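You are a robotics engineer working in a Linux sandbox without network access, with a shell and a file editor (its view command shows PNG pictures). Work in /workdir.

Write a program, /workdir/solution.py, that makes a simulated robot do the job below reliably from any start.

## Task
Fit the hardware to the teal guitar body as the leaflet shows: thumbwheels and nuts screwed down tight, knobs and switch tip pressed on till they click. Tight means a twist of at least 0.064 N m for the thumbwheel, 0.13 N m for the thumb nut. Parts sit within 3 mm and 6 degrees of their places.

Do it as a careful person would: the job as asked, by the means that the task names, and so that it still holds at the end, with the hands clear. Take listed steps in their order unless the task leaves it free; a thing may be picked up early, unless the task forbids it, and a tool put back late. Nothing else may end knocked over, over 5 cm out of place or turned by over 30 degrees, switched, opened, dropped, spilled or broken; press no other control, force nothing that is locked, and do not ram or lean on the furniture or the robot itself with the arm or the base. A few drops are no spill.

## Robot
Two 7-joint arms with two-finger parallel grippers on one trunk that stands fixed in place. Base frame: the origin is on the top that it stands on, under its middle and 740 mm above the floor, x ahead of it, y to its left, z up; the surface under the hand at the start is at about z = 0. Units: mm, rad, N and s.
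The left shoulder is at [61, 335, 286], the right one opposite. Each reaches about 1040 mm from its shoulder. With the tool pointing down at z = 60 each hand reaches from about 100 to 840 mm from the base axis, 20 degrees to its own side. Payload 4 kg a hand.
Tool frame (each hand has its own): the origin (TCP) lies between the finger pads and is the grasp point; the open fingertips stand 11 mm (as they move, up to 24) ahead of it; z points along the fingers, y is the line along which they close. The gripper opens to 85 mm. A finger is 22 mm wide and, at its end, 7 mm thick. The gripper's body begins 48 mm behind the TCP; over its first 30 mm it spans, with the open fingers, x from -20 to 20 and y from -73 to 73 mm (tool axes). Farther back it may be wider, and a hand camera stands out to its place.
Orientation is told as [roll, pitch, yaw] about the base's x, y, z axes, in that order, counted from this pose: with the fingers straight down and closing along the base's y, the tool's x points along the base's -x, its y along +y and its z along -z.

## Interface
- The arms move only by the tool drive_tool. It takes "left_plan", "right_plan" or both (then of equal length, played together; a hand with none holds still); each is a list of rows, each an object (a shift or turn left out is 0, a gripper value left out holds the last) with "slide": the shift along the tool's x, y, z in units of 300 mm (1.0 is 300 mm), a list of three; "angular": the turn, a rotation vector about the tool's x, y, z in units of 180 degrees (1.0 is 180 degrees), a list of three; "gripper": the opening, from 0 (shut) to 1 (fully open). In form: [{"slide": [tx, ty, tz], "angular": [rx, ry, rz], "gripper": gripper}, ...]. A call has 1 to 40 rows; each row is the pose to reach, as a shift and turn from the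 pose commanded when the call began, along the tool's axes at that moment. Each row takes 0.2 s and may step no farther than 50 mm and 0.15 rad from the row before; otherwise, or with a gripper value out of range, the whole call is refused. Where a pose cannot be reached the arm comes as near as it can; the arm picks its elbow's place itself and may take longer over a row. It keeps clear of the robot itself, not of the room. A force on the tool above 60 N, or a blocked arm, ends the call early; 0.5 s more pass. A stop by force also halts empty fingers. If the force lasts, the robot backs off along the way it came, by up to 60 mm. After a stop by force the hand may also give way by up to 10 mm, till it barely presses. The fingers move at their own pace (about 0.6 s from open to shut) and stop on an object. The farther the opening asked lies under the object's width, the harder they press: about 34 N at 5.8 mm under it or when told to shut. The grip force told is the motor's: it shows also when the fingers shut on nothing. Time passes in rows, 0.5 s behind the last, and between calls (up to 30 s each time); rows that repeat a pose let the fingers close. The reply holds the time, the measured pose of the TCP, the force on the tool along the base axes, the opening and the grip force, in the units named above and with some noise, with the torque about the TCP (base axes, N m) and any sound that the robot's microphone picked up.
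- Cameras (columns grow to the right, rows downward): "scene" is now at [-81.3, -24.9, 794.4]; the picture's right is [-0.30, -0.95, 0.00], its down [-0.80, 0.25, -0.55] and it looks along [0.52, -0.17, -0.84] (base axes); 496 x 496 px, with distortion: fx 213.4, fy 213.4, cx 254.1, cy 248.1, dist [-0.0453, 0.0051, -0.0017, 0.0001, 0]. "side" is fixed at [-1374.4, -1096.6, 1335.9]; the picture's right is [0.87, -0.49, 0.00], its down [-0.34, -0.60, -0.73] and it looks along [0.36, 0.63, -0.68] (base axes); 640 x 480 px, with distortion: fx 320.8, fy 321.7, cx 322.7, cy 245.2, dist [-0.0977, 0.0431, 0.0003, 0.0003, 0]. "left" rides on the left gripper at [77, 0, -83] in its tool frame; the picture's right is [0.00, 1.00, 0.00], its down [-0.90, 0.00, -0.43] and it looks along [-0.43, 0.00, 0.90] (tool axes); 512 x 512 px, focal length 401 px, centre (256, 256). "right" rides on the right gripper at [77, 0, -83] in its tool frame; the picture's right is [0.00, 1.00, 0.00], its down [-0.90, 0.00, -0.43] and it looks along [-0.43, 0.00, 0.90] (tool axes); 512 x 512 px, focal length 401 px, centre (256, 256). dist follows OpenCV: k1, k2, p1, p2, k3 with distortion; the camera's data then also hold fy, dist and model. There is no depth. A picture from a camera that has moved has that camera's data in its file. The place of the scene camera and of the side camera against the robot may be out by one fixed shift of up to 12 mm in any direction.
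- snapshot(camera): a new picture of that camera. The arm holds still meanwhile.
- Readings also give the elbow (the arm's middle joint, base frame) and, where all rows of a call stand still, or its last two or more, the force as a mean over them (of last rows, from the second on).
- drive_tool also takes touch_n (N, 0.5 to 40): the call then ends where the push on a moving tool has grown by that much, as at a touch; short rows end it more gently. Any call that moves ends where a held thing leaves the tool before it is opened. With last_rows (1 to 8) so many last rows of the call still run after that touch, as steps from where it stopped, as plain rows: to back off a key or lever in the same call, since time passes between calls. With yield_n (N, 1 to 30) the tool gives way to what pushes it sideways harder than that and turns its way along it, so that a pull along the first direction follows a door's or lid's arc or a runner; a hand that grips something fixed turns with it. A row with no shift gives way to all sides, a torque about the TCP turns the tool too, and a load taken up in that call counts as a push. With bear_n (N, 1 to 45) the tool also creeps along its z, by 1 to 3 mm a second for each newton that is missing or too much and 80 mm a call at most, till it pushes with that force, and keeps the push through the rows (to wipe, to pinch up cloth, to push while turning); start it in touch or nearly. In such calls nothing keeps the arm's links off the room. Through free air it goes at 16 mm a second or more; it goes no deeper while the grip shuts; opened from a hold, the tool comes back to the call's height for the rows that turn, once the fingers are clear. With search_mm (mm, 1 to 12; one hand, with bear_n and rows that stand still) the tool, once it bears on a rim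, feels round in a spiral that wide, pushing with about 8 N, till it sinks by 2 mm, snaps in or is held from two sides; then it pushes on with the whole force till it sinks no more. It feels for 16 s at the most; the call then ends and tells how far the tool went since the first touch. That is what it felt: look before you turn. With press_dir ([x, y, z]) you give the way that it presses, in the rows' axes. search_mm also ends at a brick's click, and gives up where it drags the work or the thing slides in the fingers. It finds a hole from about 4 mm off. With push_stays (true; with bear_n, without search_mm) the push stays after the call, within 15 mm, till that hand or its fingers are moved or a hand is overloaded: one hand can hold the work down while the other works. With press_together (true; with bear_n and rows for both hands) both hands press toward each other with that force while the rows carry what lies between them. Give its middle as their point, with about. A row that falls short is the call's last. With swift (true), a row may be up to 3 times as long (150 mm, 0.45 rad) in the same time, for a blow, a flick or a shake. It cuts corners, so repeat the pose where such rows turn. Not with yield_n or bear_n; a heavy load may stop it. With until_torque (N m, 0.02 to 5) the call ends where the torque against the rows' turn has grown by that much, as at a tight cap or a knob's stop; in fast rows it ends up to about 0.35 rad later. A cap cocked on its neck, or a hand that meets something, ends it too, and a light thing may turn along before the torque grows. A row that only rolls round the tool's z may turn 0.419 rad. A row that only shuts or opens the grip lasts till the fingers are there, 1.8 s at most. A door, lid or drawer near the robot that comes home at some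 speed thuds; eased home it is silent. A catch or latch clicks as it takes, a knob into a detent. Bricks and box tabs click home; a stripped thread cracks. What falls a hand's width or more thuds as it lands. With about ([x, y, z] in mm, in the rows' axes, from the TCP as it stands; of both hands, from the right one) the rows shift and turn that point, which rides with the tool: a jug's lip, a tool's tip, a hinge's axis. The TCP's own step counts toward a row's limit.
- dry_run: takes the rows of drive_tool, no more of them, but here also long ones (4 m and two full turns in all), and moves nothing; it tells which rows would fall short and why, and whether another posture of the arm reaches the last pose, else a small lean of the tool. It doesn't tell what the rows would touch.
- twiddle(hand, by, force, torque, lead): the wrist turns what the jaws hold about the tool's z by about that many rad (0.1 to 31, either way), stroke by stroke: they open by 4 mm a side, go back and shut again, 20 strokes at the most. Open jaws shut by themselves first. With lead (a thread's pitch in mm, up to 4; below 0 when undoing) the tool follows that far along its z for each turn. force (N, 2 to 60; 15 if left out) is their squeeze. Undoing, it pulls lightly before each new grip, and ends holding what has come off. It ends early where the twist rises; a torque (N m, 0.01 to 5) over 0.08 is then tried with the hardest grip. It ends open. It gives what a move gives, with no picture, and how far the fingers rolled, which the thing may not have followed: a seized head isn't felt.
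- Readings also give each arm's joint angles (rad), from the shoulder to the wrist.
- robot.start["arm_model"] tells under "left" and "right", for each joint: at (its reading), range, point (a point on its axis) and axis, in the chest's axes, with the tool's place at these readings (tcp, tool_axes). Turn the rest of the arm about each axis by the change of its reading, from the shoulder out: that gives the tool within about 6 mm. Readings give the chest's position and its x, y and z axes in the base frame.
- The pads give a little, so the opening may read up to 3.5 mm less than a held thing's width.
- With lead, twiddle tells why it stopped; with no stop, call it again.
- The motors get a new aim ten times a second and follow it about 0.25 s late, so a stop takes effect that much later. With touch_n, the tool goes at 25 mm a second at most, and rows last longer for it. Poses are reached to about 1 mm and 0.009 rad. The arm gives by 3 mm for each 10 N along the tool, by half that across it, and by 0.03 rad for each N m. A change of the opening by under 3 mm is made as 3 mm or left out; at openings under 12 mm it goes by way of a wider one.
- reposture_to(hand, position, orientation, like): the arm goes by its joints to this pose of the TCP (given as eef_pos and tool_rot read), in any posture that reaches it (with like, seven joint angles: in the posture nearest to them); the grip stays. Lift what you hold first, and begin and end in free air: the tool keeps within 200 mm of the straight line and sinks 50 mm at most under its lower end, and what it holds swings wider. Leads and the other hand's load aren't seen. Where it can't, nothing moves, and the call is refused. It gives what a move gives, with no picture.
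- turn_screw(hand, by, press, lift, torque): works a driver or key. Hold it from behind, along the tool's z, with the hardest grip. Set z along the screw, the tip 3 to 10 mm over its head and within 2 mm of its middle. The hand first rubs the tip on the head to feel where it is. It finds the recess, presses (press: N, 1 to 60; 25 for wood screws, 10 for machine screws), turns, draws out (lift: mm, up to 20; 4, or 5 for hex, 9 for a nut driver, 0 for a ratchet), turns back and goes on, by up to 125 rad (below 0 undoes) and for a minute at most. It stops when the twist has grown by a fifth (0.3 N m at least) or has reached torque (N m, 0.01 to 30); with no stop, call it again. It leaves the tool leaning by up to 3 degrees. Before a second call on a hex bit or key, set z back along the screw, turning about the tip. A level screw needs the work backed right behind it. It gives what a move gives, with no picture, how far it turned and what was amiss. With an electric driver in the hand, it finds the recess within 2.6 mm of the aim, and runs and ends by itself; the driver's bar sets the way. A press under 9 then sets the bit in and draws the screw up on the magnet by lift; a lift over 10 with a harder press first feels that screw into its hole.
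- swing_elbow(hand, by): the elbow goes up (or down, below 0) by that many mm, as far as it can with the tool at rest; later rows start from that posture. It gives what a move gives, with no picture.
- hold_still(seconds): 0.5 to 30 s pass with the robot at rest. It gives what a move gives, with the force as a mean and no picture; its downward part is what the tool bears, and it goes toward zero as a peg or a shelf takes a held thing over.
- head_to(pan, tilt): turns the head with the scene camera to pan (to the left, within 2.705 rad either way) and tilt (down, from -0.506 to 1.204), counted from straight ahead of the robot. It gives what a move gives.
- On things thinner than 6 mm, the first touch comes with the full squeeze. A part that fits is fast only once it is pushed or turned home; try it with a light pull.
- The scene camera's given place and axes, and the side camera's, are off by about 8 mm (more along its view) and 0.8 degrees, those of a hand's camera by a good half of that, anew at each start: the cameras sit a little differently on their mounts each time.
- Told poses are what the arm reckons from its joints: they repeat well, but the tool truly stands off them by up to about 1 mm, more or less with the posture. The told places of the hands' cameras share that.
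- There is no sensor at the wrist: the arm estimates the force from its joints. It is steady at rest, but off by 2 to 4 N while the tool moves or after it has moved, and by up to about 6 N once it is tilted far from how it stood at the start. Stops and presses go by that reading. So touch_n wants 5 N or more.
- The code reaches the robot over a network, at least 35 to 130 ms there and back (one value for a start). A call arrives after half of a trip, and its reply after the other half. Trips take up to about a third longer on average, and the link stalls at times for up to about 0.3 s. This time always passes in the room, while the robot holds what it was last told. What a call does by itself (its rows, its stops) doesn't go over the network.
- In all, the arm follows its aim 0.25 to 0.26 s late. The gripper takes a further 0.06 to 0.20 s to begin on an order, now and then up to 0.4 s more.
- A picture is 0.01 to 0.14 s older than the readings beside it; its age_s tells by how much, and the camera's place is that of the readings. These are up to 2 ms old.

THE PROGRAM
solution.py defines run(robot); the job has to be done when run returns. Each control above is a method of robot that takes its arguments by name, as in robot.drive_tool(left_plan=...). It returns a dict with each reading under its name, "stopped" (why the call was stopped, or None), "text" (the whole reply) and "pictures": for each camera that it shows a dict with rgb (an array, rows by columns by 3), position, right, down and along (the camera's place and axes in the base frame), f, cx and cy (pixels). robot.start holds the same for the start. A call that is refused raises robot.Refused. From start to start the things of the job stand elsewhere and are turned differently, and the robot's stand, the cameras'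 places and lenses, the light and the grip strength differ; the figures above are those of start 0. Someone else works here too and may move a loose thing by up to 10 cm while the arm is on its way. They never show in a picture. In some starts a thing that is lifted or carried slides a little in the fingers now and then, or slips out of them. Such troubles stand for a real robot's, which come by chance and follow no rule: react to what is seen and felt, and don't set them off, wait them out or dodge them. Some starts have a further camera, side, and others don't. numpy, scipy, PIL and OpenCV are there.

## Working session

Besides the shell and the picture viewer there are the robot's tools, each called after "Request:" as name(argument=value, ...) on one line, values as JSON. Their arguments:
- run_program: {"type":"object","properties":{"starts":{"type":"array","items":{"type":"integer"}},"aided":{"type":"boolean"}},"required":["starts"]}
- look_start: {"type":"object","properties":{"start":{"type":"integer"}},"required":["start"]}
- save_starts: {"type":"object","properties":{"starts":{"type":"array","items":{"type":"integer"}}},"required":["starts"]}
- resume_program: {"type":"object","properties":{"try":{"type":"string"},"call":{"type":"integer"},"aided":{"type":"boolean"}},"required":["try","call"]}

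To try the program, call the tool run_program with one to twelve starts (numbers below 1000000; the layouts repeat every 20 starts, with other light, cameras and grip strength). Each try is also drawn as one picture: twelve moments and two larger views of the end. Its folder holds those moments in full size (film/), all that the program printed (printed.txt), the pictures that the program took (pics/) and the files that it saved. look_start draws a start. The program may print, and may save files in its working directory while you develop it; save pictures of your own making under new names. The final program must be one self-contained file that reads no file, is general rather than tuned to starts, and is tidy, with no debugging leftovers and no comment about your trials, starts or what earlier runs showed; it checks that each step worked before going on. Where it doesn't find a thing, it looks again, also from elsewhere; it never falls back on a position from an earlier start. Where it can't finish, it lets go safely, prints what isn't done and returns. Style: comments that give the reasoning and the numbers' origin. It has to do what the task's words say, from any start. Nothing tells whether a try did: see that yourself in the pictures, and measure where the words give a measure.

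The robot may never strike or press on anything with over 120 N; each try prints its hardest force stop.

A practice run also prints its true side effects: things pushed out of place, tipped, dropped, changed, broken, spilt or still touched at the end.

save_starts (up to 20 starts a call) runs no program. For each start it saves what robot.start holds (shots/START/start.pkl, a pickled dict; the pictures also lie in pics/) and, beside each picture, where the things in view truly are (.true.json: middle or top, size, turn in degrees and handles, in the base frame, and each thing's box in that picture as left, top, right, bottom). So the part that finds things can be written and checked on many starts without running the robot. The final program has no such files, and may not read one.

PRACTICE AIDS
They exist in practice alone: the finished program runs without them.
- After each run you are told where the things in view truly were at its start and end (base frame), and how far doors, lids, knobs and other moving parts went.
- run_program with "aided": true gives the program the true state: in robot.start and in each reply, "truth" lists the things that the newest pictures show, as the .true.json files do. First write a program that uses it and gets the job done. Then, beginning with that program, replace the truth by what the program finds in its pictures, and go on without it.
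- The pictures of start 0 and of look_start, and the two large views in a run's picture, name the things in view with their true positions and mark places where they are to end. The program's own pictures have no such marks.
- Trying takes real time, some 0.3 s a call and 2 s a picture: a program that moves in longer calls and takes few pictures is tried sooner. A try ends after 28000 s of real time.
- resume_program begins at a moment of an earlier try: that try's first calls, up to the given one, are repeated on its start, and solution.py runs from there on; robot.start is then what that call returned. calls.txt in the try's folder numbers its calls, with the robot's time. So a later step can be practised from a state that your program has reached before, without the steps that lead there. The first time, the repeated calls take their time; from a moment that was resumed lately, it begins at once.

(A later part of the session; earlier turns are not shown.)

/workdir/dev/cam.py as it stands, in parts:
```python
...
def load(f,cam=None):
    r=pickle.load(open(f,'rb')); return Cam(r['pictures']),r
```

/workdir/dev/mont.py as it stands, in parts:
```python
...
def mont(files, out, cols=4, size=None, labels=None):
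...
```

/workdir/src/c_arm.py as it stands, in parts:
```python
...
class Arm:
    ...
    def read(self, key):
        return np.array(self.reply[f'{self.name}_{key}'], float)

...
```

```bash
cd /workdir && cat src/c_arm.py src/d_room.py
```

```text
# ---------------------------------------------------------------- arms

UPPER_ARM, FOREARM, WRIST_TO_TCP = 421.0, 314.0, 309.0    # from robot.start["arm_model"]
SHOULDERS = {'left': np.array([60.0, 330.0, 286.0]), 'right': np.array([60.0, -330.0, 286.0])}
ROW_MM, ROW_RAD = 45.0, 0.135   # a tenth under the limits of one row
FULL_OPEN = 85.0
PAD_HALF = 11.0                 # half a finger's width


def tip_reach(opening):
    """How far the fingertips stand ahead of the TCP: 11 mm when open, on 57 mm parallel links."""
    return math.sqrt(57.0 ** 2 - (opening / 2 - 5.9) ** 2) - 32.8


def hand_balls(opening):
    """The hand as balls (x, y, z, radius) in the tool frame. The fingers' are points on their edges."""
    tip, inner = tip_reach(opening), opening / 2
    balls = []
    for side in (-1, 1):
        # A pad is 7 to 8 mm thick; 6.5 mm up its backing makes that 13 mm.
        balls += [(x, side * y, z, 1.0) for x in (-PAD_HALF, 0, PAD_HALF)
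                  for y, z in ((inner, tip), (inner + 8, tip), (inner + 13, tip - 6.5), (inner + 14, tip - 22))]
        balls += [(0, side * (inner + 10), tip - 42, 18.0), (0, side * (38 + opening / 6), -52, 23.0)]
    balls += [(0, 0, -70, 30.0), (-34, 0, -103, 30.0), (60, 0, -105, 26.0), (85, 0, -97, 24.0), (52, 0, -160, 34.0)]
    balls += [(0, 0, -z, 47.0) for z in (112, 150, 190, 230, 270, 309)]
    return np.array(balls)


def finger_mask(opening):
    """The part of a hand camera's picture that the fingers and their links may cover."""
    mask = np.zeros((512, 512), np.uint8)
    camera = Pose(CAMERA_AT, turn_y(-CAMERA_TILT) @ turn_z(math.pi / 2))
    tip, inner = tip_reach(opening), opening / 2
    # The margins allow for a camera that sits a few mm off its told place.
    for side in (-1, 1):
        corners = [(x, side * y, z) for x in (-15, 15)
                   for y, z in ((inner - 2, tip + 3), (inner + 11, tip + 3), (inner + 17, tip - 6),
                                (inner - 2, tip - 60), (inner + 45, tip - 38), (inner + 70, tip - 60))]
        c = camera.local(corners)
        pixels = 256 + 401 * c[:, :2] / c[:, 2:]
        cv2.fillConvexPoly(mask, cv2.convexHull(pixels.astype(np.int32)), 1)
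    mask[496:] = 1
    return mask > 0


def radius_for(shoulder_angle, rise):
    """How far out the wrist is, at this rise over the shoulder, when the upper arm leans out by that angle."""
    drop = UPPER_ARM * math.cos(shoulder_angle) - rise
    return UPPER_ARM * math.sin(shoulder_angle) + math.sqrt(max(FOREARM ** 2 - drop ** 2, 0.0))


def rows_along(path):
    """Cut a finely sampled path into rows that keep within a row's limits."""
    gaps = [a.gap(b) for a, b in zip(path, path[1:])]
    run = np.cumsum([0.0] + [max(d / ROW_MM, a / ROW_RAD) + 1e-9 for d, a in gaps])
    places = np.interp(np.linspace(0, run[-1], math.ceil(run[-1]) + 1)[1:], run, np.arange(len(path)))
    index = np.minimum(places.astype(int), len(path) - 2)
    return [path[i].towards(path[i + 1], place - i) for i, place in zip(index, places)]


def straight(start, goal, step=ROW_MM):
    distance, angle = start.gap(goal)
    count = max(1, math.ceil(max(distance / step, angle / ROW_RAD)))
    return [start.towards(goal, (k + 1) / count) for k in range(count)]


class Arm:
    """One arm with its gripper and camera. aim is the pose last commanded, from which rows count."""

    def __init__(self, robot, name):
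        self.robot, self.name = robot, name
        self.side = 1 if name == 'left' else -1
        self.shoulder = SHOULDERS[name]
        self.reply = robot.start
        self.aim = self.pose
        self.mount = np.zeros(6)
        self.body = None        # the body's pose as this arm reckons it, once its camera is calibrated

    def read(self, key):
        return np.array(self.reply[f'{self.name}_{key}'], float)

    @property
    def pose(self):
        axes = Rotation.from_euler('xyz', self.read('tool_rot')).as_matrix() @ np.diag([-1.0, 1.0, -1.0])
        return Pose(self.read('eef_pos'), axes)

    @property
    def width(self):
        return float(self.read('gripper_width'))

    def look(self):
        picture = self.robot.snapshot(camera=self.name)['pictures'][self.name]
        return View(picture, self.mount, finger_mask(min(self.width, FULL_OPEN)))

    def plan(self, rows, opening=None):
        plan, before = [], np.zeros(3)
        for pose in rows:
            step = self.aim.inverse() @ pose
            angular = Rotation.from_matrix(step.R).as_rotvec()
            # Past half a turn the vector has to grow on instead of flipping over.
            before = min(angular, angular - 2 * math.pi * unit(angular), key=lambda v: np.linalg.norm(v - before))
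            row = {'slide': (step.p / 300).tolist(), 'angular': (before / math.pi).tolist()}
            if opening is not None:
                row['gripper'] = min(max(opening / FULL_OPEN, 0.0), 1.0)
            plan.append(row)
        return {f'{self.name}_plan': plan}

    def drive(self, rows, opening=None, **options):
        """Play the rows. Returns why they ended early, or None."""
        while rows:
            # Rows are given as turns from the call's first pose; beyond 2.8 rad a new call is begun.
            count = next((k for k, row in enumerate(rows[:40]) if k and self.aim.gap(row)[1] > 2.8), 40)
            batch, rows = rows[:count], rows[count:]
            self.reply = self.robot.drive_tool(**self.plan(batch, opening), **options)
            self.aim = batch[-1]
            stopped = self.reply['stopped'] or ('out of reach' if 'out of reach' in self.reply['text'] else None)
            if stopped or 'bear_n' in options:
                self.rest()
                return stopped
        return None

    def rest(self):
        """Let the arm come to rest and count on from where it stands."""
        self.reply = self.robot.hold_still(seconds=0.5)
        self.aim = self.pose

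    def can_follow(self, rows):
        """Ask the robot. dry_run takes only 40 rows, but long ones, so the rows are thinned out."""
        every = math.ceil(len(rows) / 40)
        return 'every row is in reach' in self.robot.dry_run(**self.plan(rows[::-every][::-1]))['text']

    def elbow_for(self, pose):
        """The wrist's middle, and the elbow's place when it stands straight above the line to it."""
        wrist = pose.p - WRIST_TO_TCP * pose.R[:, 2]
        offset = wrist - self.shoulder
        distance, radius = np.linalg.norm(offset), max(math.hypot(*offset[:2]), 1e-6)
        cosine = (UPPER_ARM ** 2 + distance ** 2 - FOREARM ** 2) / (2 * UPPER_ARM * distance)
        rise = math.atan2(offset[2], radius) + math.acos(min(1.0, cosine))
        return wrist, self.shoulder + UPPER_ARM * np.append(offset[:2] / radius * math.cos(rise), math.sin(rise))

    def joints_for(self, pose):
        """Rough joint angles for a pose with the elbow up; the two twisting joints stay at 0."""
        wrist, elbow = self.elbow_for(pose)
        _, azimuth, _, _, _, roll = self.polar(pose)
        upper, fore = unit(elbow - self.shoulder), unit(wrist - elbow)
        return [-self.side * azimuth, math.atan2(upper @ turn_z(azimuth)[:, 0], upper[2]), 0.0,
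                math.acos(min(1.0, upper @ fore)), 0.0, math.acos(min(1.0, fore @ pose.R[:, 2])), -self.side * roll]

    def strain(self, pose):
        """0 for a comfortable pose, more near joint limits and singular postures, infinite beyond."""
        distance = np.linalg.norm(pose.p - WRIST_TO_TCP * pose.R[:, 2] - self.shoulder)
        # The elbow's range allows 244 to 735 mm from shoulder to wrist.
        if not 252 < distance < 724:
            return math.inf
        swing, shoulder, _, _, _, bend, roll = self.joints_for(pose)
        if abs(swing) > 2.4 or shoulder < 0.05 or bend > 1.92 or abs(roll) > 2.65:
            return math.inf
        return (max(0.0, 290 - distance) / 60 + max(0.0, distance - 680) / 60 + 8 * max(0.0, 0.22 - shoulder)
                + 3 * max(0.0, 0.45 - bend) + 0.1 * abs(roll) + 1.5 * max(0.0, abs(roll) - 1.9))

    def polar(self, pose):
        """A pose as the arm sees it: the wrist's radius and azimuth about the shoulder, the TCP's
        height, and the tool's tilt (two values) and roll against the arm's upright plane."""
        offset = pose.p - WRIST_TO_TCP * pose.R[:, 2] - self.shoulder
        azimuth = math.atan2(offset[1], offset[0])
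        axes = turn_z(-azimuth) @ pose.R
        across = math.hypot(axes[0, 2], axes[1, 2])
        tilt = np.array([axes[1, 2], -axes[0, 2], 0.0]) * math.atan2(across, -axes[2, 2]) / max(across, 1e-9)
        level = turn(-tilt) @ axes
        return np.array([math.hypot(*offset[:2]), azimuth, pose.p[2], tilt[0], tilt[1],
                         math.atan2(level[1, 0], level[0, 0])])

    def from_polar(self, polar):
        radius, azimuth, z, tilt_x, tilt_y, roll = polar
        axes = turn_z(azimuth) @ turn([tilt_x, tilt_y, 0.0]) @ tool_axes(roll)
        p = self.shoulder + turn_z(azimuth)[:, 0] * radius + WRIST_TO_TCP * axes[:, 2]
        return Pose([p[0], p[1], z], axes)

    def routes(self, goal, height):
        """Paths to goal that rise to height, swing round the shoulder and come down again.

        The roll goes the way that the last joint allows, not the shortest way. The swing keeps the
        upper arm leaning out, since upright it is singular and may flip over. Its forms (direct,
        radius first, azimuth first) give a choice of ways past the mast."""
        def raised(pose):
            back = max(0.0, min(height, pose.p[2] + 60) - pose.p[2]) / max(-pose.R[2, 2], 0.5)
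            clear = pose.shifted(-pose.R[:, 2] * back)
            polar = self.polar(clear)
            polar[2] = max(polar[2], height)
            rise = polar[2] - WRIST_TO_TCP * pose.R[2, 2] - self.shoulder[2]
            polar[0] = min(max(polar[0], radius_for(0.22, rise)), math.sqrt(max(726 ** 2 - rise ** 2, 0.0)))
            return clear, polar

        (leave, start), (arrive, end) = raised(self.aim), raised(goal)
        last_joint = -self.side * self.read('joint angles')[6]
        start[5] = last_joint + wrap(start[5] - last_joint)
        for corner in ((start + end) / 2, np.r_[end[0], start[1], end[2:]], np.r_[start[0], end[1], start[2:]]):
            swing = [self.from_polar(a + share * (b - a))
                     for a, b in ((start, corner), (corner, end)) for share in np.linspace(0, 1, 12)]
            yield rows_along([self.aim, leave] + swing + [arrive, goal])

    def balls(self, poses, hand):
        """Hand, forearm and upper arm as balls in the base frame, one set for each pose."""
        sets = []
        for pose in poses:
            wrist, elbow = self.elbow_for(pose)
            links = [wrist + (elbow - wrist) * k / 4 for k in (1, 2, 3, 4)]
            links += [elbow + (self.shoulder - elbow) * k / 5 for k in (1, 2)]
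            sets.append(np.vstack([pose.apply(hand[:, :3]), links]))
        return np.array(sets), np.r_[hand[:, 3], np.full(6, 60.0)]

    def as_obstacles(self):
        pose, elbow = self.pose, self.read('elbow')
        wrist = pose.p - WRIST_TO_TCP * pose.R[:, 2]
        return [Rod(self.shoulder, elbow, 70), Rod(elbow, wrist, 70), Rod(wrist, pose.p, 100)]


# ---------------------------------------------------------------- obstacles

class Rod:
    def __init__(self, start, end, radius):
        self.start, self.span, self.radius = np.array(start, float), np.subtract(end, start), radius

    def distance(self, points):
        offset = points - self.start
        share = np.clip(offset @ self.span / (self.span @ self.span), 0, 1)
        return np.linalg.norm(offset - share[..., None] * self.span, axis=-1) - self.radius


class Prism:
    """A polygon that stands on the table and reaches up to top."""

    def __init__(self, polygon, top):
        self.polygon, self.top = np.asarray(polygon, float)[:, :2], top
        self.middle = self.polygon.mean(0)
        self.radius = np.linalg.norm(self.polygon - self.middle, axis=1).max()

    def distance(self, points):
        above = np.maximum(points[..., 2] - self.top, 0)
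        level = np.maximum(np.linalg.norm(points[..., :2] - self.middle, axis=-1) - self.radius, 0)
        # Only near points are worth the exact distance.
        near = np.hypot(level, above) < 90
        offset = points[near][:, None, :2] - self.polygon
        edges = np.roll(self.polygon, -1, 0) - self.polygon
        share = np.clip((offset * edges).sum(-1) / (edges * edges).sum(-1), 0, 1)
        crossed = (offset[..., 1] < 0) != (offset[..., 1] < edges[:, 1])
        crossed &= (offset[..., 0] * edges[:, 1] < offset[..., 1] * edges[:, 0]) == (edges[:, 1] > 0)
        level[near] = np.linalg.norm(offset - share[..., None] * edges, axis=-1).min(1) * (crossed.sum(1) % 2 == 0)
        return np.hypot(level, above)


def circle(diameter, x=0.0, y=0.0, corners=24):
    angles = np.arange(corners) * 2 * math.pi / corners
    return np.stack([x + diameter / 2 * np.cos(angles), y + diameter / 2 * np.sin(angles)], 1)


def box(length, width, x=0.0, y=0.0):
    return np.array([(-1, -1), (1, -1), (1, 1), (-1, 1)]) * [length / 2, width / 2] + [x, y]


# The robot's fixed parts, measured in its own pictures: the mast's foot, bracket, pole and head,
# and each arm's column with the socket box behind it.
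ROBOT_FEET = [Prism(circle(104), 50), Prism(box(150, 66, -18), 118)]
ROBOT_FEET += [Prism(polygon, top) for x, y, _ in SHOULDERS.values()
               for polygon, top in ((circle(96, x, y), 335), (box(50, 70, x - 40, y), 130))]
MAST = [Rod((0, 0, 100), (-170, 0, 700), 25), Rod((-170, 0, 700), (-90, 0, 800), 80)]
```

```bash
cd /workdir && cat dev/survey_main.py; cat dev/ba0.py; cat dev/cam.py; cat dev/mont.py
```

```text
import pickle
OUTLINE=np.array([(-187,0),(-182,55),(-165,98),(-135,132),(-100,148),(-70,151),(-35,141),(5,119),(35,107),(65,105),(110,114),(160,125),(190,117),(212,88),(205,70),(188,50),(190,27),(190,-30),(160,-35),(146,-50),(155,-68),(178,-82),(182,-98),(165,-112),(120,-112),(65,-105),(30,-111),(-10,-132),(-45,-148),(-80,-152),(-120,-141),(-160,-106),(-181,-58)],float)
RECESSES=[box(39.3,71.2),box(39.3,71.2,97),box(61.8,53.7,159)]
HIGH_Z=300
def spot_body(view,grid,yaws):
    px=view.project(grid.at(46)); r,g,b=np.moveaxis(view.colours(px),-1,0)
    teal=(g>1.15*r+3)&(b>1.03*r); bright=np.minimum(r,b)>np.median(g[teal]) if teal.any() else teal
    ev=(np.where(teal,1.0,np.where(bright,0.0,-1.0))*view.shows(px)).astype(np.float32)
    t=Grid((-260,-260),(260+grid.cell/2,260+grid.cell/2),grid.cell); best=(-9,)
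    for a in yaws:
        R=turn_z(a)[:2,:2]; m=t.fill(OUTLINE@R.T); k=int(40/grid.cell)|1
        T=1.5*m-.5*cv2.dilate(m,np.ones((k,k)))-4.0*t.fill(*[c@R.T for c in RECESSES])
        sc=cv2.filter2D(ev,-1,(T/m.sum()).astype(np.float32),borderType=cv2.BORDER_CONSTANT)
        i=np.unravel_index(sc.argmax(),sc.shape)
        if sc[i]>best[0]: best=(sc[i],upright([*grid.xy[i],46],a))
    return best
ARMS=[];WALL=[900]
def clear(arm,poses):
    P,r=arm.balls(poses,hand_balls(85))
    obs=ROBOT_FEET+MAST+[a for a in ARMS if a is not arm][0].as_obstacles()
    return np.minimum(np.min([(o.distance(P)-r).min(1) for o in obs],0),(WALL[0]-P[...,0]-r).min(1))
LOG=open('log.txt','w')
def log(*a): print(*a,file=LOG,flush=True)
def tidy(arm):
    J=arm.read('joint angles')
    if abs(J[2])>.9 and J[1]>0:
        t=arm.reply['time']; arm.reply=arm.robot.swing_elbow(hand=arm.name,by=300); 
        log('  swing',J,arm.read('joint angles'),'dt',arm.reply['time']-t,np.round(arm.pose.gap(arm.aim),3),arm.reply['stopped'],arm.reply['text'].split('\n')[0][:100],arm.reply['text'].split('\n')[-1][:100]); arm.rest()
    J=arm.read('joint angles')
    if abs(J[2])>1.3 or J[1]<-.1:
        p=arm.polar(arm.aim); g=arm.from_polar([radius_for(0,HIGH_Z+23),p[1],HIGH_Z,0,0,np.clip(p[5],-2,2)])
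        t=arm.reply['time']
        try:
            e=Rotation.from_matrix(g.R@np.diag([-1.,1,-1])).as_euler('xyz')
            arm.reply=arm.robot.reposture_to(hand=arm.name,position=g.p.tolist(),orientation=e.tolist(),like=arm.joints_for(g)); arm.rest()
            log('  reposture',J,arm.read('joint angles').round(2),'dt',arm.reply['time']-t)
        except arm.robot.Refused as e: log('  reposture refused',J,e)
def go(arm,goal,height):
    tidy(arm)
    for rows in arm.routes(goal,height):
        c=clear(arm,[arm.aim]+rows)
        if c.min()>min(10,c[0]-3,c[-1]-3) and arm.can_follow(rows):
            st=arm.drive(rows+[goal]*3,FULL_OPEN)
            log(arm.name,'t',arm.reply['time'],'rows',len(rows),'stop',st,'p',goal.p.round(),'J',arm.read('joint angles').round(2),'vs',np.round(arm.joints_for(goal),2),'elbow off',(arm.read('elbow')-arm.elbow_for(goal)[1]).round(),'err',np.round(arm.pose.gap(goal),3))
            return True
        log('  route refused',round(c.min()),arm.robot.dry_run(**arm.plan(rows[::-math.ceil(len(rows)/40)][::-1]))['text'][:160])
    return False
def view_pose(target,dist,heading,lean):
    R=tool_axes(heading,lean); along=R@turn_y(-CAMERA_TILT-.12)[:,2]
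    return Pose(target-dist*along-R@CAMERA_AT,R)
def park(arm):
    go(arm,arm.from_polar([470,arm.side*1.1,330,0,0,0]),HIGH_Z)
DATA=[]
def shot(arm,tag):
    r=arm.robot.snapshot(camera=arm.name); DATA.append(dict(tag=tag,arm=arm.name,pic=r['pictures'][arm.name],p=arm.pose.p,R=arm.pose.R,w=arm.width,truth=r.get('truth')))
def best(arm,C):
    C=[(c+arm.strain(g),g) for c,g in C]; C=[x for x in C if x[0]<99]
    if not C: return []
    cl=clear(arm,[g for _,g in C])
    return sorted([(c+max(0,50-k)/50,g) for (c,g),k in zip(C,cl) if k>10],key=lambda x:x[0])
def run(robot):
    np.set_printoptions(suppress=True,linewidth=200)
    L,Rr=Arm(robot,'left'),Arm(robot,'right'); ARMS[:]=[L,Rr]
    sc,body=spot_body(View(robot.start['pictures']['scene']),Grid((0,-800),(800,800),5),np.radians(np.arange(-180,180,4)))
    log('body',sc,body.p,body.yaw); WALL[0]=body.p[0]+350
    park(Rr)
    for arm,us in ((L,(-370,-170,0)),(Rr,(440,260))):
        spots=[]
        for k,u in enumerate(us):
            vs=[230,0,-230] if u else [0]
            spots+=[body.apply([u,v,-46]) for v in (vs if k%2==0 else vs[::-1])]
        for t in spots:
            C=[]
            for h in np.arange(16)*math.pi/8:
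                for lean in (-.3,-.15,0,.2,.4,.6,.8):
                    g=view_pose(t,370,h,lean); g=view_pose(t,370+(HIGH_Z-g.p[2])/math.cos(lean-CAMERA_TILT-.12),h,lean)
                    C.append((abs(lean-.45)*2+abs(arm.polar(g)[5]-arm.polar(arm.aim)[5])*.2,g))
            for _,g in best(arm,C)[:3]:
                if go(arm,g,HIGH_Z): shot(arm,'survey'); break
            else: log('no view of',t.round())
        t=body.apply([60,0,0])
        for roll,lean,dist in ((-1.9,0,200),(-1.3,.5,230),(-.6,0,170),(0,.5,200),(.6,0,240),(1.3,.5,200),(1.9,0,190)):
            C=[]
            for h in np.arange(24)*math.pi/12:
                for l in (-.2,0,.25,.5):
                    g=view_pose(t,dist,h,l); C.append((2*abs(arm.polar(g)[5]-roll)+2*abs(l-lean),g))
            for c,g in best(arm,C)[:2]:
                if c<2.5 and go(arm,g,130 if arm.aim.p[2]<250 else 200): shot(arm,'calib'); break
            else: log('no calib view',roll)
        park(arm)
    pickle.dump(dict(body=(body.p,body.yaw),data=DATA,scene=robot.start['pictures']['scene']),open('data.pkl','wb'))
import sys; sys.path.insert(0,'dev')
from cam import *; from mont import *
from scipy.optimize import least_squares
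from scipy import ndimage as ni
files=[f'runs/003_start0/L{k:02d}.pkl' for k in range(20)]+[f'runs/002_start0/body_{k}.pkl' for k in ('all',0,1,2)]
cams=[load(f)[0] for f in files]
# fingers mask (open)
fm=np.zeros((512,512),np.uint8)
cv2.fillPoly(fm,[np.array([[0,370],[55,305],[120,305],[125,370],[90,512],[0,512]]),np.array([[512,370],[440,305],[380,305],[378,370],[420,512],[512,512]])],1)
fm[:4]=1;fm[-12:]=1;fm[:,:4]=1;fm[:,-4:]=1
def segs(g):
    w,l,d,pu,pw=g
    S=[]
    for cu in (0,d):
        c=[(cu-w/2,-l/2),(cu+w/2,-l/2),(cu+w/2,l/2),(cu-w/2,l/2)]
        S+=[(c[i],c[(i+1)%4]) for i in range(4)]
    S+=[((pu,-pw/2),(pu+45,-pw/2)),((pu+45,pw/2),(pu,pw/2)),((pu,pw/2),(pu,-pw/2))]
    return np.array(S)
ts=np.linspace(.08,.92,15)
def pts(g):
    S=segs(g); P=S[:,0,None]+(S[:,1]-S[:,0])[:,None]*ts[None,:,None]
    T=np.repeat((S[:,1]-S[:,0])[:,None],len(ts),1); T=T/np.linalg.norm(T,axis=-1,keepdims=True)
    return P.reshape(-1,2),T.reshape(-1,2)
def world(b,P,h=0):
    c,s=np.cos(b[3]),np.sin(b[3]); P=np.asarray(P,float)
    return np.stack([b[0]+c*P[...,0]-s*P[...,1],b[1]+s*P[...,0]+c*P[...,1],b[2]+h+0*P[...,0]],-1)
def measure(c,b,g,rng):
    P,T=pts(g); uv=c.proj(world(b,P)); t=c.proj(world(b,P+T*.1))-uv; t/=np.linalg.norm(t,axis=1,keepdims=True)
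    n=np.stack([t[:,1],-t[:,0]],1)
    out=c.proj(world(b,P+np.stack([T[:,1],-T[:,0]],1)))-uv
    n*=np.sign((n*out).sum(1))[:,None]
    s=np.arange(-rng-1,rng+1.01,.25)
    im=c.rgb.astype(np.float32)
    prof=0
    for k in (-1,0,1):
        q=(uv[:,None]+n[:,None]*s[None,:,None]+k*t[:,None]).astype(np.float32)
        prof=prof+cv2.remap(im,q[...,0],q[...,1],cv2.INTER_CUBIC,borderMode=cv2.BORDER_REPLICATE)/3
    d=prof[:,8:]-prof[:,:-8]
    sc=np.maximum(d[...,1]+d[...,2]*1.0-d[...,0]*1.0,0)
    k=sc.argmax(1); ok=(k>0)&(k<sc.shape[1]-1); k=np.clip(k,1,sc.shape[1]-2); i=np.arange(len(k))
    a,m,z=sc[i,k-1],sc[i,k],sc[i,k+1]; off=s[4:-4][k]+.25*.5*(a-z)/np.minimum(a-2*m+z,-1e-6)
    ui=np.clip(np.round(uv).astype(int),0,511)
    ok&=(m>25)&(fm[ui[:,1],ui[:,0]]==0)
    return np.flatnonzero(ok),(uv+n*off[:,None])[ok],n[ok]
if __name__=='__main__':
  x=np.r_[np.zeros(6),348,-97,46,-np.pi/2,40,72,98,129,55,0,0]
  for rng in (25,20,12,8,4,3,2):
    M=[measure(c.set(x[:6]),x[6:10],x[10:15],rng) for c in cams]
    def res(x):
        P,T=pts(x[10:15]); W=world(x[6:10],P); r=[]
        for c,(i,uv,n) in zip(cams,M): r.append(((c.set(x[:6]).proj(W[i])+x[15:17]*0-uv)*n).sum(1))
        return np.concatenate(r)
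    o=least_squares(res,x,loss='cauchy',f_scale=rng/4,x_scale='jac'); x=o.x
    print(rng,len(o.fun),np.median(np.abs(o.fun)),np.round(x[:3],2),np.round(np.degrees(x[3:6]),2),np.round(x[6:9],2),np.degrees(x[9]).round(2),x[10:15].round(2))
  np.save('dev/ba0.npy',x)
  # per picture translation
  P,T=pts(x[10:15]); W=world(x[6:10],P)
  for f,c,(i,uv,n) in zip(files,cams,M):
    if len(i)<30: continue
    c.set(x[:6])
    o=least_squares(lambda d:((c.proj(W[i]+d)-uv)*n).sum(1),np.zeros(3),loss='cauchy',f_scale=.3)
    print(f[-10:],len(i),o.x.round(2),np.median(np.abs(o.fun)).round(3))
import numpy as np, cv2, pickle
from scipy.spatial.transform import Rotation as Rot
class Cam:
    def __init__(s,p,off=None):
        s.rgb=p['rgb']; s.f=p['f']; s.cx=p['cx']; s.cy=p['cy']
        R=np.array([p['right'],p['down'],p['along']]).T
        u,_,vt=np.linalg.svd(R); s.R0=u@vt; s.p0=np.array(p['position'],float)
        s.set(np.zeros(6) if off is None else off)
    def set(s,off):
        s.p=s.p0+s.R0@off[:3]; s.R=s.R0@Rot.from_rotvec(off[3:6]).as_matrix(); return s
    def proj(s,P):
        c=(np.asarray(P,float)-s.p)@s.R
        return np.stack([s.cx+s.f*c[...,0]/c[...,2],s.cy+s.f*c[...,1]/c[...,2]],-1)
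    def ray(s,uv):
        uv=np.asarray(uv,float)
        return np.stack([(uv[...,0]-s.cx)/s.f,(uv[...,1]-s.cy)/s.f,np.ones(uv.shape[:-1])],-1)@s.R.T
    def hit(s,uv,z):
        d=s.ray(uv); return s.p+d*((z-s.p[2])/d[...,2])[...,None]
    def ortho(s,x0,x1,y0,y1,z,res):
        X,Y=np.meshgrid(np.arange(x1,x0,-res),np.arange(y1,y0,-res),indexing='ij')
        uv=s.proj(np.stack([X,Y,np.full_like(X,z,dtype=float)],-1)).astype(np.float32)
        return cv2.remap(s.rgb,uv[...,0],uv[...,1],cv2.INTER_CUBIC)
def load(f,cam=None):
    r=pickle.load(open(f,'rb')); return Cam(r['pictures']),r
import sys, cv2, numpy as np
def mont(files, out, cols=4, size=None, labels=None):
    ims=[cv2.imread(f) if isinstance(f,str) else f for f in files]
    if size: ims=[cv2.resize(i,(size,int(size*i.shape[0]/i.shape[1])),interpolation=cv2.INTER_AREA if size<i.shape[1] else cv2.INTER_CUBIC) for i in ims]
    h=max(i.shape[0] for i in ims); w=max(i.shape[1] for i in ims)
    rows=(len(ims)+cols-1)//cols
    M=np.zeros((rows*h,cols*w,3),np.uint8)
    for k,i in enumerate(ims):
        i=i.copy()
        if labels: cv2.putText(i,str(labels[k]),(3,14),0,0.45,(0,255,255),1)
        M[k//cols*h:k//cols*h+i.shape[0],k%cols*w:k%cols*w+i.shape[1]]=i
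    cv2.imwrite(out,M)
if __name__=='__main__':
    import os
    mont(sys.argv[4:],sys.argv[1],int(sys.argv[2]),int(sys.argv[3]) or None,[os.path.basename(f) for f in sys.argv[4:]])
```

```bash
cd /workdir && cat > dev/ds.py <<'E'
import pickle,glob,sys,numpy as np
sys.path.insert(0,'/workdir/dev')
def src(*names):
    g={}
    exec(''.join(open(f).read() for f in sorted(glob.glob('/workdir/src/*.py')) if not names or f.split('/')[-1][0] in names),g); return g
def dataset(L):
    f=f'/workdir/runs/011_start{L}/data.pkl' if L in (8,10) or L>=12 else f'/workdir/runs/010_start{L}/data.pkl'
    return pickle.load(open(f,'rb'))
TRUTH=pickle.load(open('/workdir/dev/truth.pkl','rb'))
E
python3 -c "
import sys;sys.path.insert(0,'dev')
from ds import *;from mont import *
for t in TRUTH[5]: print(t)
d=dataset(5)
print([(x['tag'],x['arm']) for x in d['data']])
S=[x['pic']['rgb'][...,::-1] for x in d['data'] if x['tag']=='survey']
mont(S[:12],'dev/v/a.png',4,400)
"
```

```text
{'name': 'guitar bridge', 'centre': [349.0, 248.0, 9.0], 'size': [14.0, 88.0, 13.0], 'yaw': -101.0, 'tilt': 0, 'foot_top_z': [2.0, 15.0]}
{'name': 'tailpiece', 'centre': [505.0, 240.0, 8.0], 'size': [18.0, 102.0, 12.0], 'yaw': 97.0, 'tilt': 0, 'foot_top_z': [2.0, 14.0], 'box': [2, 25, 74, 163]}
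{'name': 'neck pickup', 'centre': [147.0, -251.0, 11.0], 'size': [38.0, 70.0, 22.0], 'yaw': -176.0, 'tilt': 0, 'foot_top_z': [0.0, 22.0]}
{'name': 'pickup ring', 'centre': [292.0, -249.0, 6.0], 'size': [48.0, 92.0, 8.0], 'yaw': -90.0, 'tilt': 0, 'foot_top_z': [2.0, 10.0]}
{'name': 'bridge pickup', 'centre': [309.0, -338.0, 13.0], 'size': [38.0, 70.0, 22.0], 'yaw': 129.0, 'tilt': 0, 'foot_top_z': [2.0, 24.0]}
{'name': 'pickup ring', 'centre': [598.0, -279.0, 4.0], 'size': [48.0, 92.0, 8.0], 'yaw': -78.0, 'tilt': 0, 'foot_top_z': [0.0, 8.0]}
{'name': 'pickguard', 'centre': [472.0, -322.0, 16.0], 'size': [110.0, 47.0, 3.0], 'yaw': -91.0, 'tilt': 0, 'foot_top_z': [14.0, 17.0]}
{'name': 'switch ring', 'centre': [470.0, -423.0, 16.0], 'size': [33.0, 33.0, 3.0], 'yaw': -91.0, 'tilt': 0, 'foot_top_z': [14.0, 17.0]}
{'name': 'thumbwheel', 'centre': [574.0, 285.0, 4.0], 'size': [19.0, 19.0, 8.0], 'yaw': -30.0, 'tilt': 0, 'foot_top_z': [0.0, 8.0], 'box': [98, 168, 122, 191]}
{'name': 'thumb nut', 'centre': [429.0, 375.0, 8.0], 'size': [19.0, 19.0, 12.0], 'yaw': 84.0, 'tilt': 0, 'foot_top_z': [2.0, 14.0], 'box': [190, 0, 211, 6]}
{'name': 'thumb nut', 'centre': [290.0, 418.0, 8.0], 'size': [19.0, 19.0, 12.0], 'yaw': 108.0, 'tilt': 0, 'foot_top_z': [2.0, 14.0]}
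{'name': 'volume knob', 'centre': [104.0, 241.0, 8.0], 'size': [25.0, 25.0, 16.0], 'yaw': -114.0, 'tilt': 0, 'foot_top_z': [0.0, 16.0]}
{'name': 'volume knob', 'centre': [524.0, 369.0, 9.0], 'size': [25.0, 25.0, 16.0], 'yaw': 124.0, 'tilt': 6, 'foot_top_z': [-1.0, 19.0], 'box': [182, 105, 214, 140]}
{'name': 'tone knob', 'centre': [486.0, 422.0, 10.0], 'size': [25.0, 25.0, 16.0], 'yaw': -61.0, 'tilt': 0, 'foot_top_z': [2.0, 18.0], 'box': [247, 56, 279, 91]}
{'name': 'tone knob', 'centre': [345.0, 353.0, 10.0], 'size': [25.0, 25.0, 16.0], 'yaw': 70.0, 'tilt': 0, 'foot_top_z': [2.0, 18.0]}
{'name': 'leaflet', 'centre': [626.0, 0.0, 133.0], 'size': [420.0, 193.0, 265.0], 'yaw': -90.0, 'tilt': 0, 'foot_top_z': [0.0, 265.0], 'box': [0, 128, 63, 316]}
[('survey', 'left'), ('survey', 'left'), ('survey', 'left'), ('survey', 'left'), ('survey', 'left'), ('survey', 'left'), ('survey', 'left'), ('calib', 'left'), ('calib', 'left'), ('calib', 'left'), ('calib', 'left'), ('calib', 'left'), ('calib', 'left'), ('calib', 'left'), ('survey', 'right'), ('survey', 'right'), ('survey', 'right'), ('survey', 'right'), ('survey', 'right'), ('survey', 'right'), ('calib', 'right'), ('calib', 'right'), ('calib', 'right'), ('calib', 'right'), ('calib', 'right'), ('calib', 'right'), ('calib', 'right')]
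```

View /workdir/dev/v/a.png

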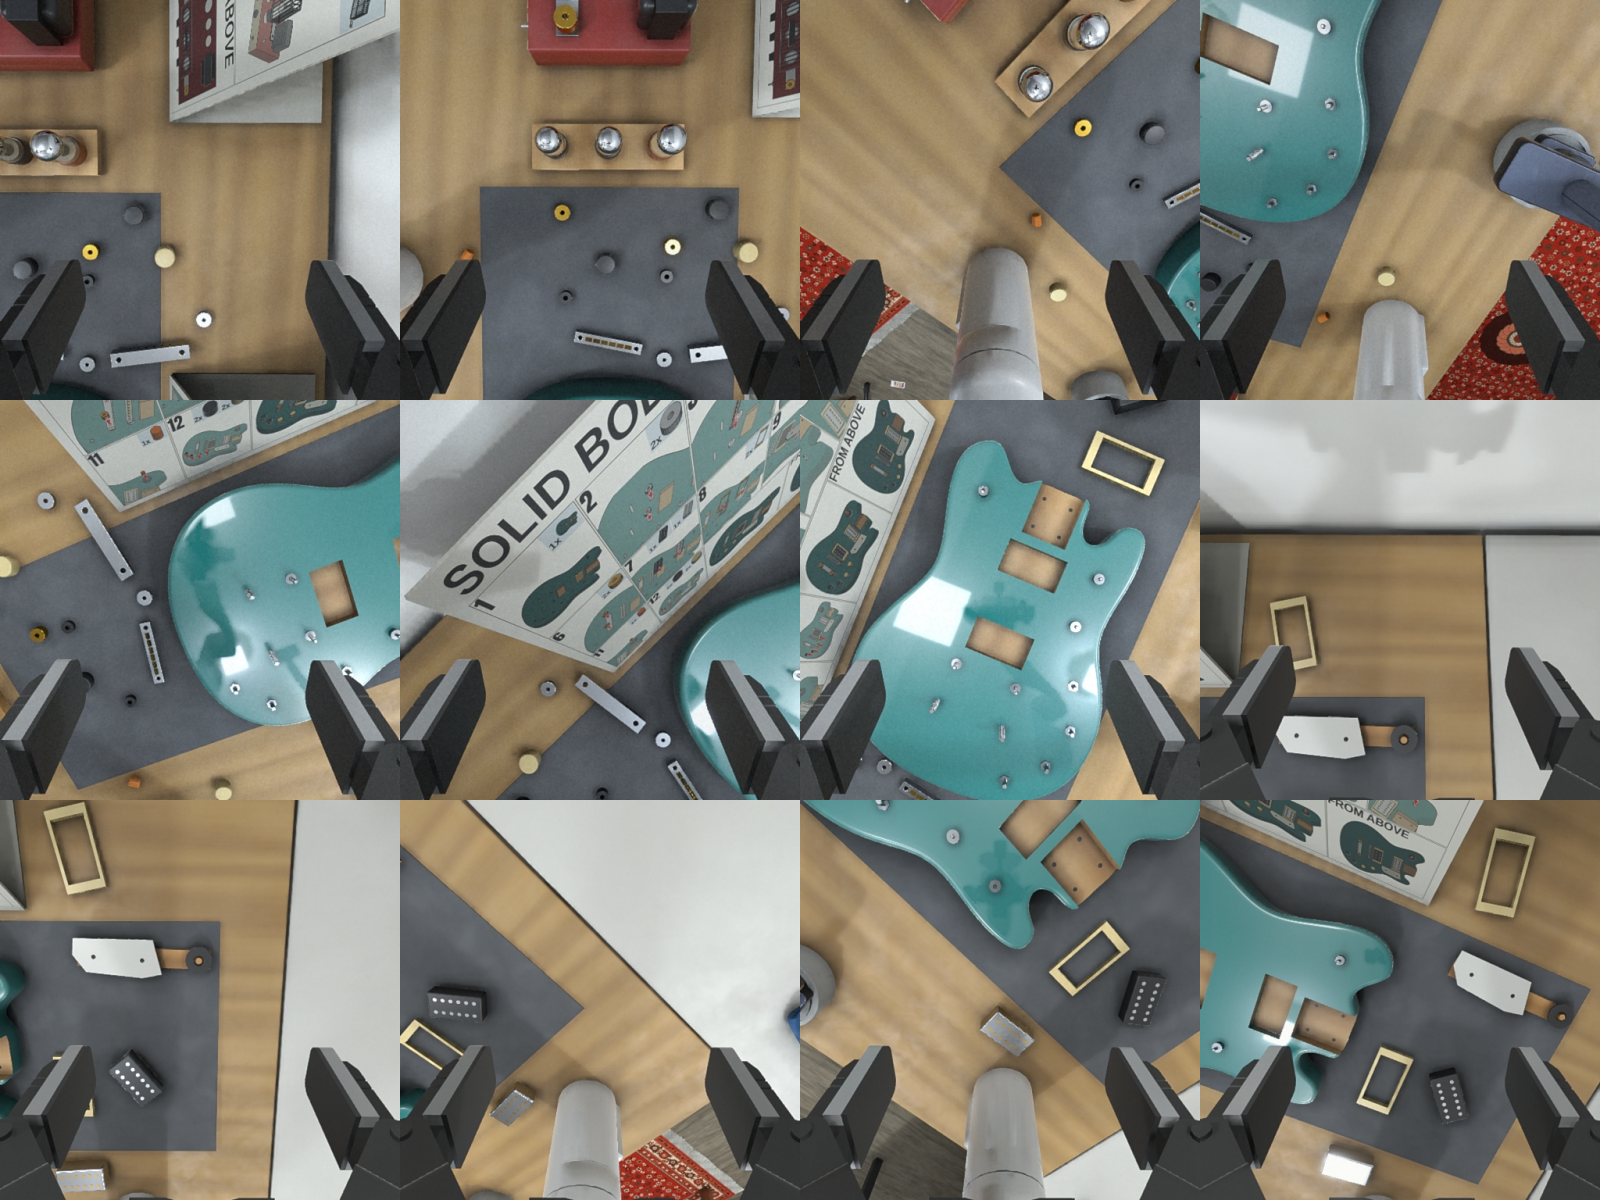

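```bash
cd /workdir && ls runs/00[2-8]_start0/*.pkl | tr '\n' ' ' | sed 's/runs\///g; s/_start0//g'; echo; cat dev/parts0.py; cat dev/ba1.py; cat dev/base.py; ls dev/v
```

```text
002/body_0.pkl 002/body_1.pkl 002/body_2.pkl 002/body_all.pkl 002/lf_00.pkl 002/lf_01.pkl 002/lf_02.pkl 002/lf_10.pkl 002/lf_11.pkl 002/lf_12.pkl 002/lf_20.pkl 002/lf_21.pkl 002/lf_22.pkl 002/lf_all.pkl 003/L00.pkl 003/L01.pkl 003/L02.pkl 003/L03.pkl 003/L04.pkl 003/L05.pkl 003/L06.pkl 003/L07.pkl 003/L08.pkl 003/L09.pkl 003/L10.pkl 003/L11.pkl 003/L12.pkl 003/L13.pkl 003/L14.pkl 003/L15.pkl 003/L16.pkl 003/L17.pkl 003/L18.pkl 003/L19.pkl 003/L20.pkl 003/L21.pkl 003/L22.pkl 003/L23.pkl 003/L24.pkl 003/L25.pkl 003/L26.pkl 003/L27.pkl 003/L28.pkl 003/L29.pkl 003/L30.pkl 003/L31.pkl 003/L32.pkl 003/L33.pkl 003/L34.pkl 003/L35.pkl 003/R00.pkl 003/R01.pkl 003/R02.pkl 003/R03.pkl 003/R04.pkl 003/R05.pkl 003/R06.pkl 003/R07.pkl 003/R08.pkl 003/R09.pkl 003/R10.pkl 003/R11.pkl 004/W00.pkl 004/W12.pkl 004/W19.pkl 004/W25.pkl 004/W38.pkl 004/W48.pkl 004/W60.pkl 004/W85.pkl 005/kn_e.pkl 005/kn_g.pkl 005/kn_h.pkl 005/kn_t.pkl 005/sp_e.pkl 005/sp_g.pkl 005/sp_h.pkl 005/sp_t.pkl 005/tw_0.pkl 005/tw_1.pkl 005/tw_2.pkl 005/tw_e.pkl 005/tw_g.pkl 005/tw_h.pkl 005/tw_t.pkl 006/s0.pkl 006/s10.pkl 006/s5.pkl 006/s6.pkl 006/s7.pkl 006/s8.pkl 006/s9.pkl 007/a.pkl 007/s0.pkl 007/s1.pkl 007/s2.pkl 007/s3.pkl 007/s4.pkl 007/s5.pkl 007/s6.pkl 007/s7.pkl 008/B0.pkl 008/B1.pkl 008/B2.pkl 008/B3.pkl 008/B4.pkl 008/B5.pkl 008/B6.pkl 008/G0.pkl 008/G1.pkl 008/G2.pkl 008/G3.pkl 008/P0.pkl 008/P1.pkl 008/P2.pkl 008/P3.pkl 008/P4.pkl 008/P5.pkl 008/P6.pkl 008/P7.pkl 
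import sys; sys.path.insert(0,'dev')
from cam import *; from mont import *
x=np.load('dev/ba0.npy'); off=x[:6].copy()
def tile(f,cx,cy,z,yaw,hw,hh,res,off=off):
    c,_=load(f'runs/003_start0/{f}.pkl'); c.set(off)
    A,B=np.meshgrid(np.arange(-hw,hw,res),np.arange(hh,-hh,-res)); co,si=np.cos(np.radians(yaw)),np.sin(np.radians(yaw))
    q=c.proj(np.stack([cx+co*A-si*B,cy+si*A+co*B,0*A+z],-1)).astype(np.float32)
    t=cv2.remap(c.rgb,q[...,0],q[...,1],cv2.INTER_CUBIC)[:,:,::-1].copy()
    t=(255*(t/255.)**.7).astype(np.uint8)
    for a in range(-int(hw)//5*5,int(hw)+1,5):
        cv2.line(t,(int((a+hw)/res),0),(int((a+hw)/res),12 if a==0 else 5),(0,255,255),1)
    for a in range(-int(hh)//5*5,int(hh)+1,5):
        cv2.line(t,(0,int((hh-a)/res)),(12 if a==0 else 5,int((hh-a)/res)),(0,255,255),1)
    return t
if __name__=='__main__':
  T=[tile(f,*p,0,17,17,.14) for f,p in (('L20',(352,159,9.3)),('L22',(352,159,9.3)),('L22',(402,160,13.3)),('L23',(402,160,13.3)),('L24',(461,319,9.3)),('L28',(436,221,17.3)),('L32',(236,141,17.3)),('L20',(277,175,7)),('L21',(277,175,7)),('L30',(277,175,7)),('L31',(277,175,7)),('L29',(436,221,17.3)))]
  mont(T,'dev/v/a1.png',6)
  T=[tile('L26',505,156,13.3,-12,60,18,.165),tile('L27',505,156,13.3,-12,60,18,.165),tile('L34',140,172,10,112,60,18,.165),tile('L02',505,156,13.3,-12,60,18,.165)]
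  mont(T,'dev/v/a2.png',2)
  mont(['dev/v/a1.png','dev/v/a2.png'],'dev/v/a.png',1)
import sys; sys.path.insert(0,'dev')
from ba0 import *
cams=[load(f'runs/008_start0/B{k}.pkl')[0] for k in range(7)]
x0=np.load('dev/ba0.npy'); g=x0[10:15]; x=np.r_[np.zeros(6),x0[6:10]]
for rng in (25,12,6,3,2):
    M=[measure(c.set(x[:6]),x[6:10],g,rng) for c in cams]
    def res(x):
        P,T=pts(g); W=world(x[6:10],P)
        return np.concatenate([((c.set(x[:6]).proj(W[i])-uv)*n).sum(1) for c,(i,uv,n) in zip(cams,M)])
    o=least_squares(res,x,loss='cauchy',f_scale=rng/4,x_scale='jac'); x=o.x
print(len(o.fun),np.median(np.abs(o.fun)),np.round(x[:3],2),np.round(np.degrees(x[3:6]),2),np.round(x[6:9],2),np.degrees(x[9]).round(2))
np.save('dev/ba1.npy',x)
def tile(f,O,U,V,hw,hh,res,gam=.6):
    c,_=load(f'runs/008_start0/{f}.pkl'); c.set(x[:6])
    A,B=np.meshgrid(np.arange(-hw,hw,res),np.arange(hh,-hh,-res))
    q=c.proj(np.array(O)+A[...,None]*np.array(U)+B[...,None]*np.array(V)).astype(np.float32)
    t=cv2.remap(c.rgb,q[...,0],q[...,1],cv2.INTER_CUBIC)[:,:,::-1].copy(); t=(255*(t/255.)**gam).astype(np.uint8); o=t.copy()
    for a in range(-int(hw)//10*10,int(hw)+1,10): cv2.line(o,(int((a+hw)/res),0),(int((a+hw)/res),2000),(0,255,255) if a%50 else (0,0,255),1)
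    for a in range(-int(hh)//10*10,int(hh)+1,10): cv2.line(o,(0,int((hh-a)/res)),(2000,int((hh-a)/res)),(0,255,255) if a%50 else (0,0,255),1)
    return cv2.addWeighted(t,.7,o,.3,0)
T=[tile('G0',[380,130,250],[1,0,0],[0,0,1],110,110,.4),tile('G3',[380,20-11,290],[1,0,0],[0,0,1],55,55,.2),tile('P0',[540,-440,15],[0,-1,0],[1,0,0],110,110,.4,.8)]
mont(T,'dev/v/a.png',3)
import numpy as np, cv2, time, pickle, math
from scipy.spatial.transform import Rotation as Rot
R0=np.diag([-1.,1.,-1.])
def rpy(r,p,y): return Rot.from_euler('xyz',[r,p,y]).as_matrix()@R0
class Bot:
    def __init__(s,robot):
        s.r=robot; s.last=robot.start; s.n=0
    def pose(s,h):
        return np.array(s.last[h+'_eef_pos'],float), rpy(*s.last[h+'_tool_rot'])
    def call(s,name,**k):
        s.last=getattr(s.r,name)(**k); s.n+=1
        known=('time','left_','right_','chest','head pan')
        extra=[l for l in s.last['text'].split('\n') if not l.startswith(known) and 'joints allow' not in l]
        print(s.n,name,'t',s.last.get('time'),'stop',s.last.get('stopped'),extra or '')
        return s.last
    def show(s,h):
        r=s.last; print('      ',r[h+'_eef_pos'],r[h+'_tool_rot'],'F',r[h+'_contact_force'],'M',r[h+'_moment'],'w',r[h+'_gripper_width'],r[h+'_grip_force'],r[h+'_joint angles'])
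    def rows(s,h,p,R,grip=None,step=45,astep=.14):
        p0,Ra=s.pose(h)
        d=Ra.T@(np.array(p,float)-p0); w=Rot.from_matrix(Ra.T@R).as_rotvec()
        n=max(1,int(math.ceil(max(np.linalg.norm(d)/step,np.linalg.norm(w)/astep))))
        rows=[dict(slide=list(d*k/n/300),angular=list(w*k/n/math.pi)) for k in range(1,n+1)]
        if grip is not None:
            for r in rows: r['gripper']=grip/85
        return rows
    def go(s,h,p,R,grip=None,step=45,hold=0,**k):
        rows=s.rows(h,p,R,grip,step)
        rows+=[rows[-1]]*hold
        r=s.call('drive_tool',**{h+'_plan':rows},**k)
        print('    want',np.round(p,1)); s.show(h)
        return r
    def snap(s,cam,name):
        r=s.r.snapshot(camera=cam); p=r['pictures'][cam]
        cv2.imwrite(name+'.png',p['rgb'][:,:,::-1]); pickle.dump({k:(dict(v[cam]) if k=='pictures' else v) for k,v in r.items()},open(name+'.pkl','wb'))
        return r
CAMP=np.array([77,0,-83.]); CAMA=np.array([-.43,0,.9029]); CAMA/=np.linalg.norm(CAMA)
TILT=math.atan2(.43,.9029)
def campose(target,dist,pitch,yaw):
    # pitch: camera's angle from straight down
    R=rpy(0,TILT-pitch,yaw)
    a=R@CAMA
    return np.array(target,float)-dist*a-R@CAMP, R
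class H:
    """tracks the commanded pose"""
    def __init__(s,b,h): s.b=b; s.h=h; s.sync()
    def sync(s):
        s.p,s.R=s.b.pose(s.h); F=np.array(s.b.last[s.h+'_contact_force'])
        if abs(F[2])>4: s.p=s.p-[0,0,F[2]*.33]
    def go(s,p,R=None,grip=None,step=45,hold=0,**k):
        R=s.R if R is None else R; p=np.array(p,float)
        d=s.R.T@(p-s.p); w=Rot.from_matrix(s.R.T@R).as_rotvec()
        n=max(1,int(math.ceil(max(np.linalg.norm(d)/step,np.linalg.norm(w)/.14))))
        rows=[dict(slide=list(d*k/n/300),angular=list(w*k/n/math.pi)) for k in range(1,n+1)]
        if grip is not None:
            for r in rows: r['gripper']=grip/85
        rows+=[rows[-1]]*hold
        r=s.b.call('drive_tool',**{s.h+'_plan':rows},**k); print('    want',p.round(1),k or ''); s.b.show(s.h)
        s.p,s.R=p,R
        if r['stopped'] or 'bear_n' in k: s.still(); s.sync()
        return r
    def still(s,t=.5): s.b.call('hold_still',seconds=t); s.b.show(s.h)
    def grip(s,w): s.b.call('drive_tool',**{s.h+'_plan':[dict(gripper=w/85)]}); s.b.show(s.h)
    def do(s,name,**k):
        r=s.b.call(name,hand=s.h,**k); print('   ',k); s.b.show(s.h); s.still(); s.sync(); return r
    def snap(s,n): return s.b.snap(s.h,n)
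a.png
a1.png
a2.png
b.png
c.png
scenes0.png
scenes10.png
```

```bash
cd /workdir && python3 -c "
import sys;sys.path.insert(0,'dev')
from cam import *;from mont import *
F=[f'runs/003_start0/{k}.pkl' for k in 'L20 L22 L26 L27 L30 L34 R00 R02 R04 R06 R08 R10'.split()]
mont([load(f)[0].rgb[...,::-1] for f in F],'dev/v/a.png',4,400,[f[-7:-4] for f in F])
F=[f'runs/005_start0/{k}.pkl' for k in 'tw_g tw_h tw_t kn_h'.split()]
mont([load(f)[0].rgb[...,::-1] for f in F],'dev/v/b.png',4,400,[f[-8:-4] for f in F])
mont(['dev/v/a.png','dev/v/b.png'],'dev/v/c.png',1)
im=cv2.imread('dev/v/c.png');cv2.imwrite('dev/v/c.png',im[:1600])
"
```

```text
(no output)
```

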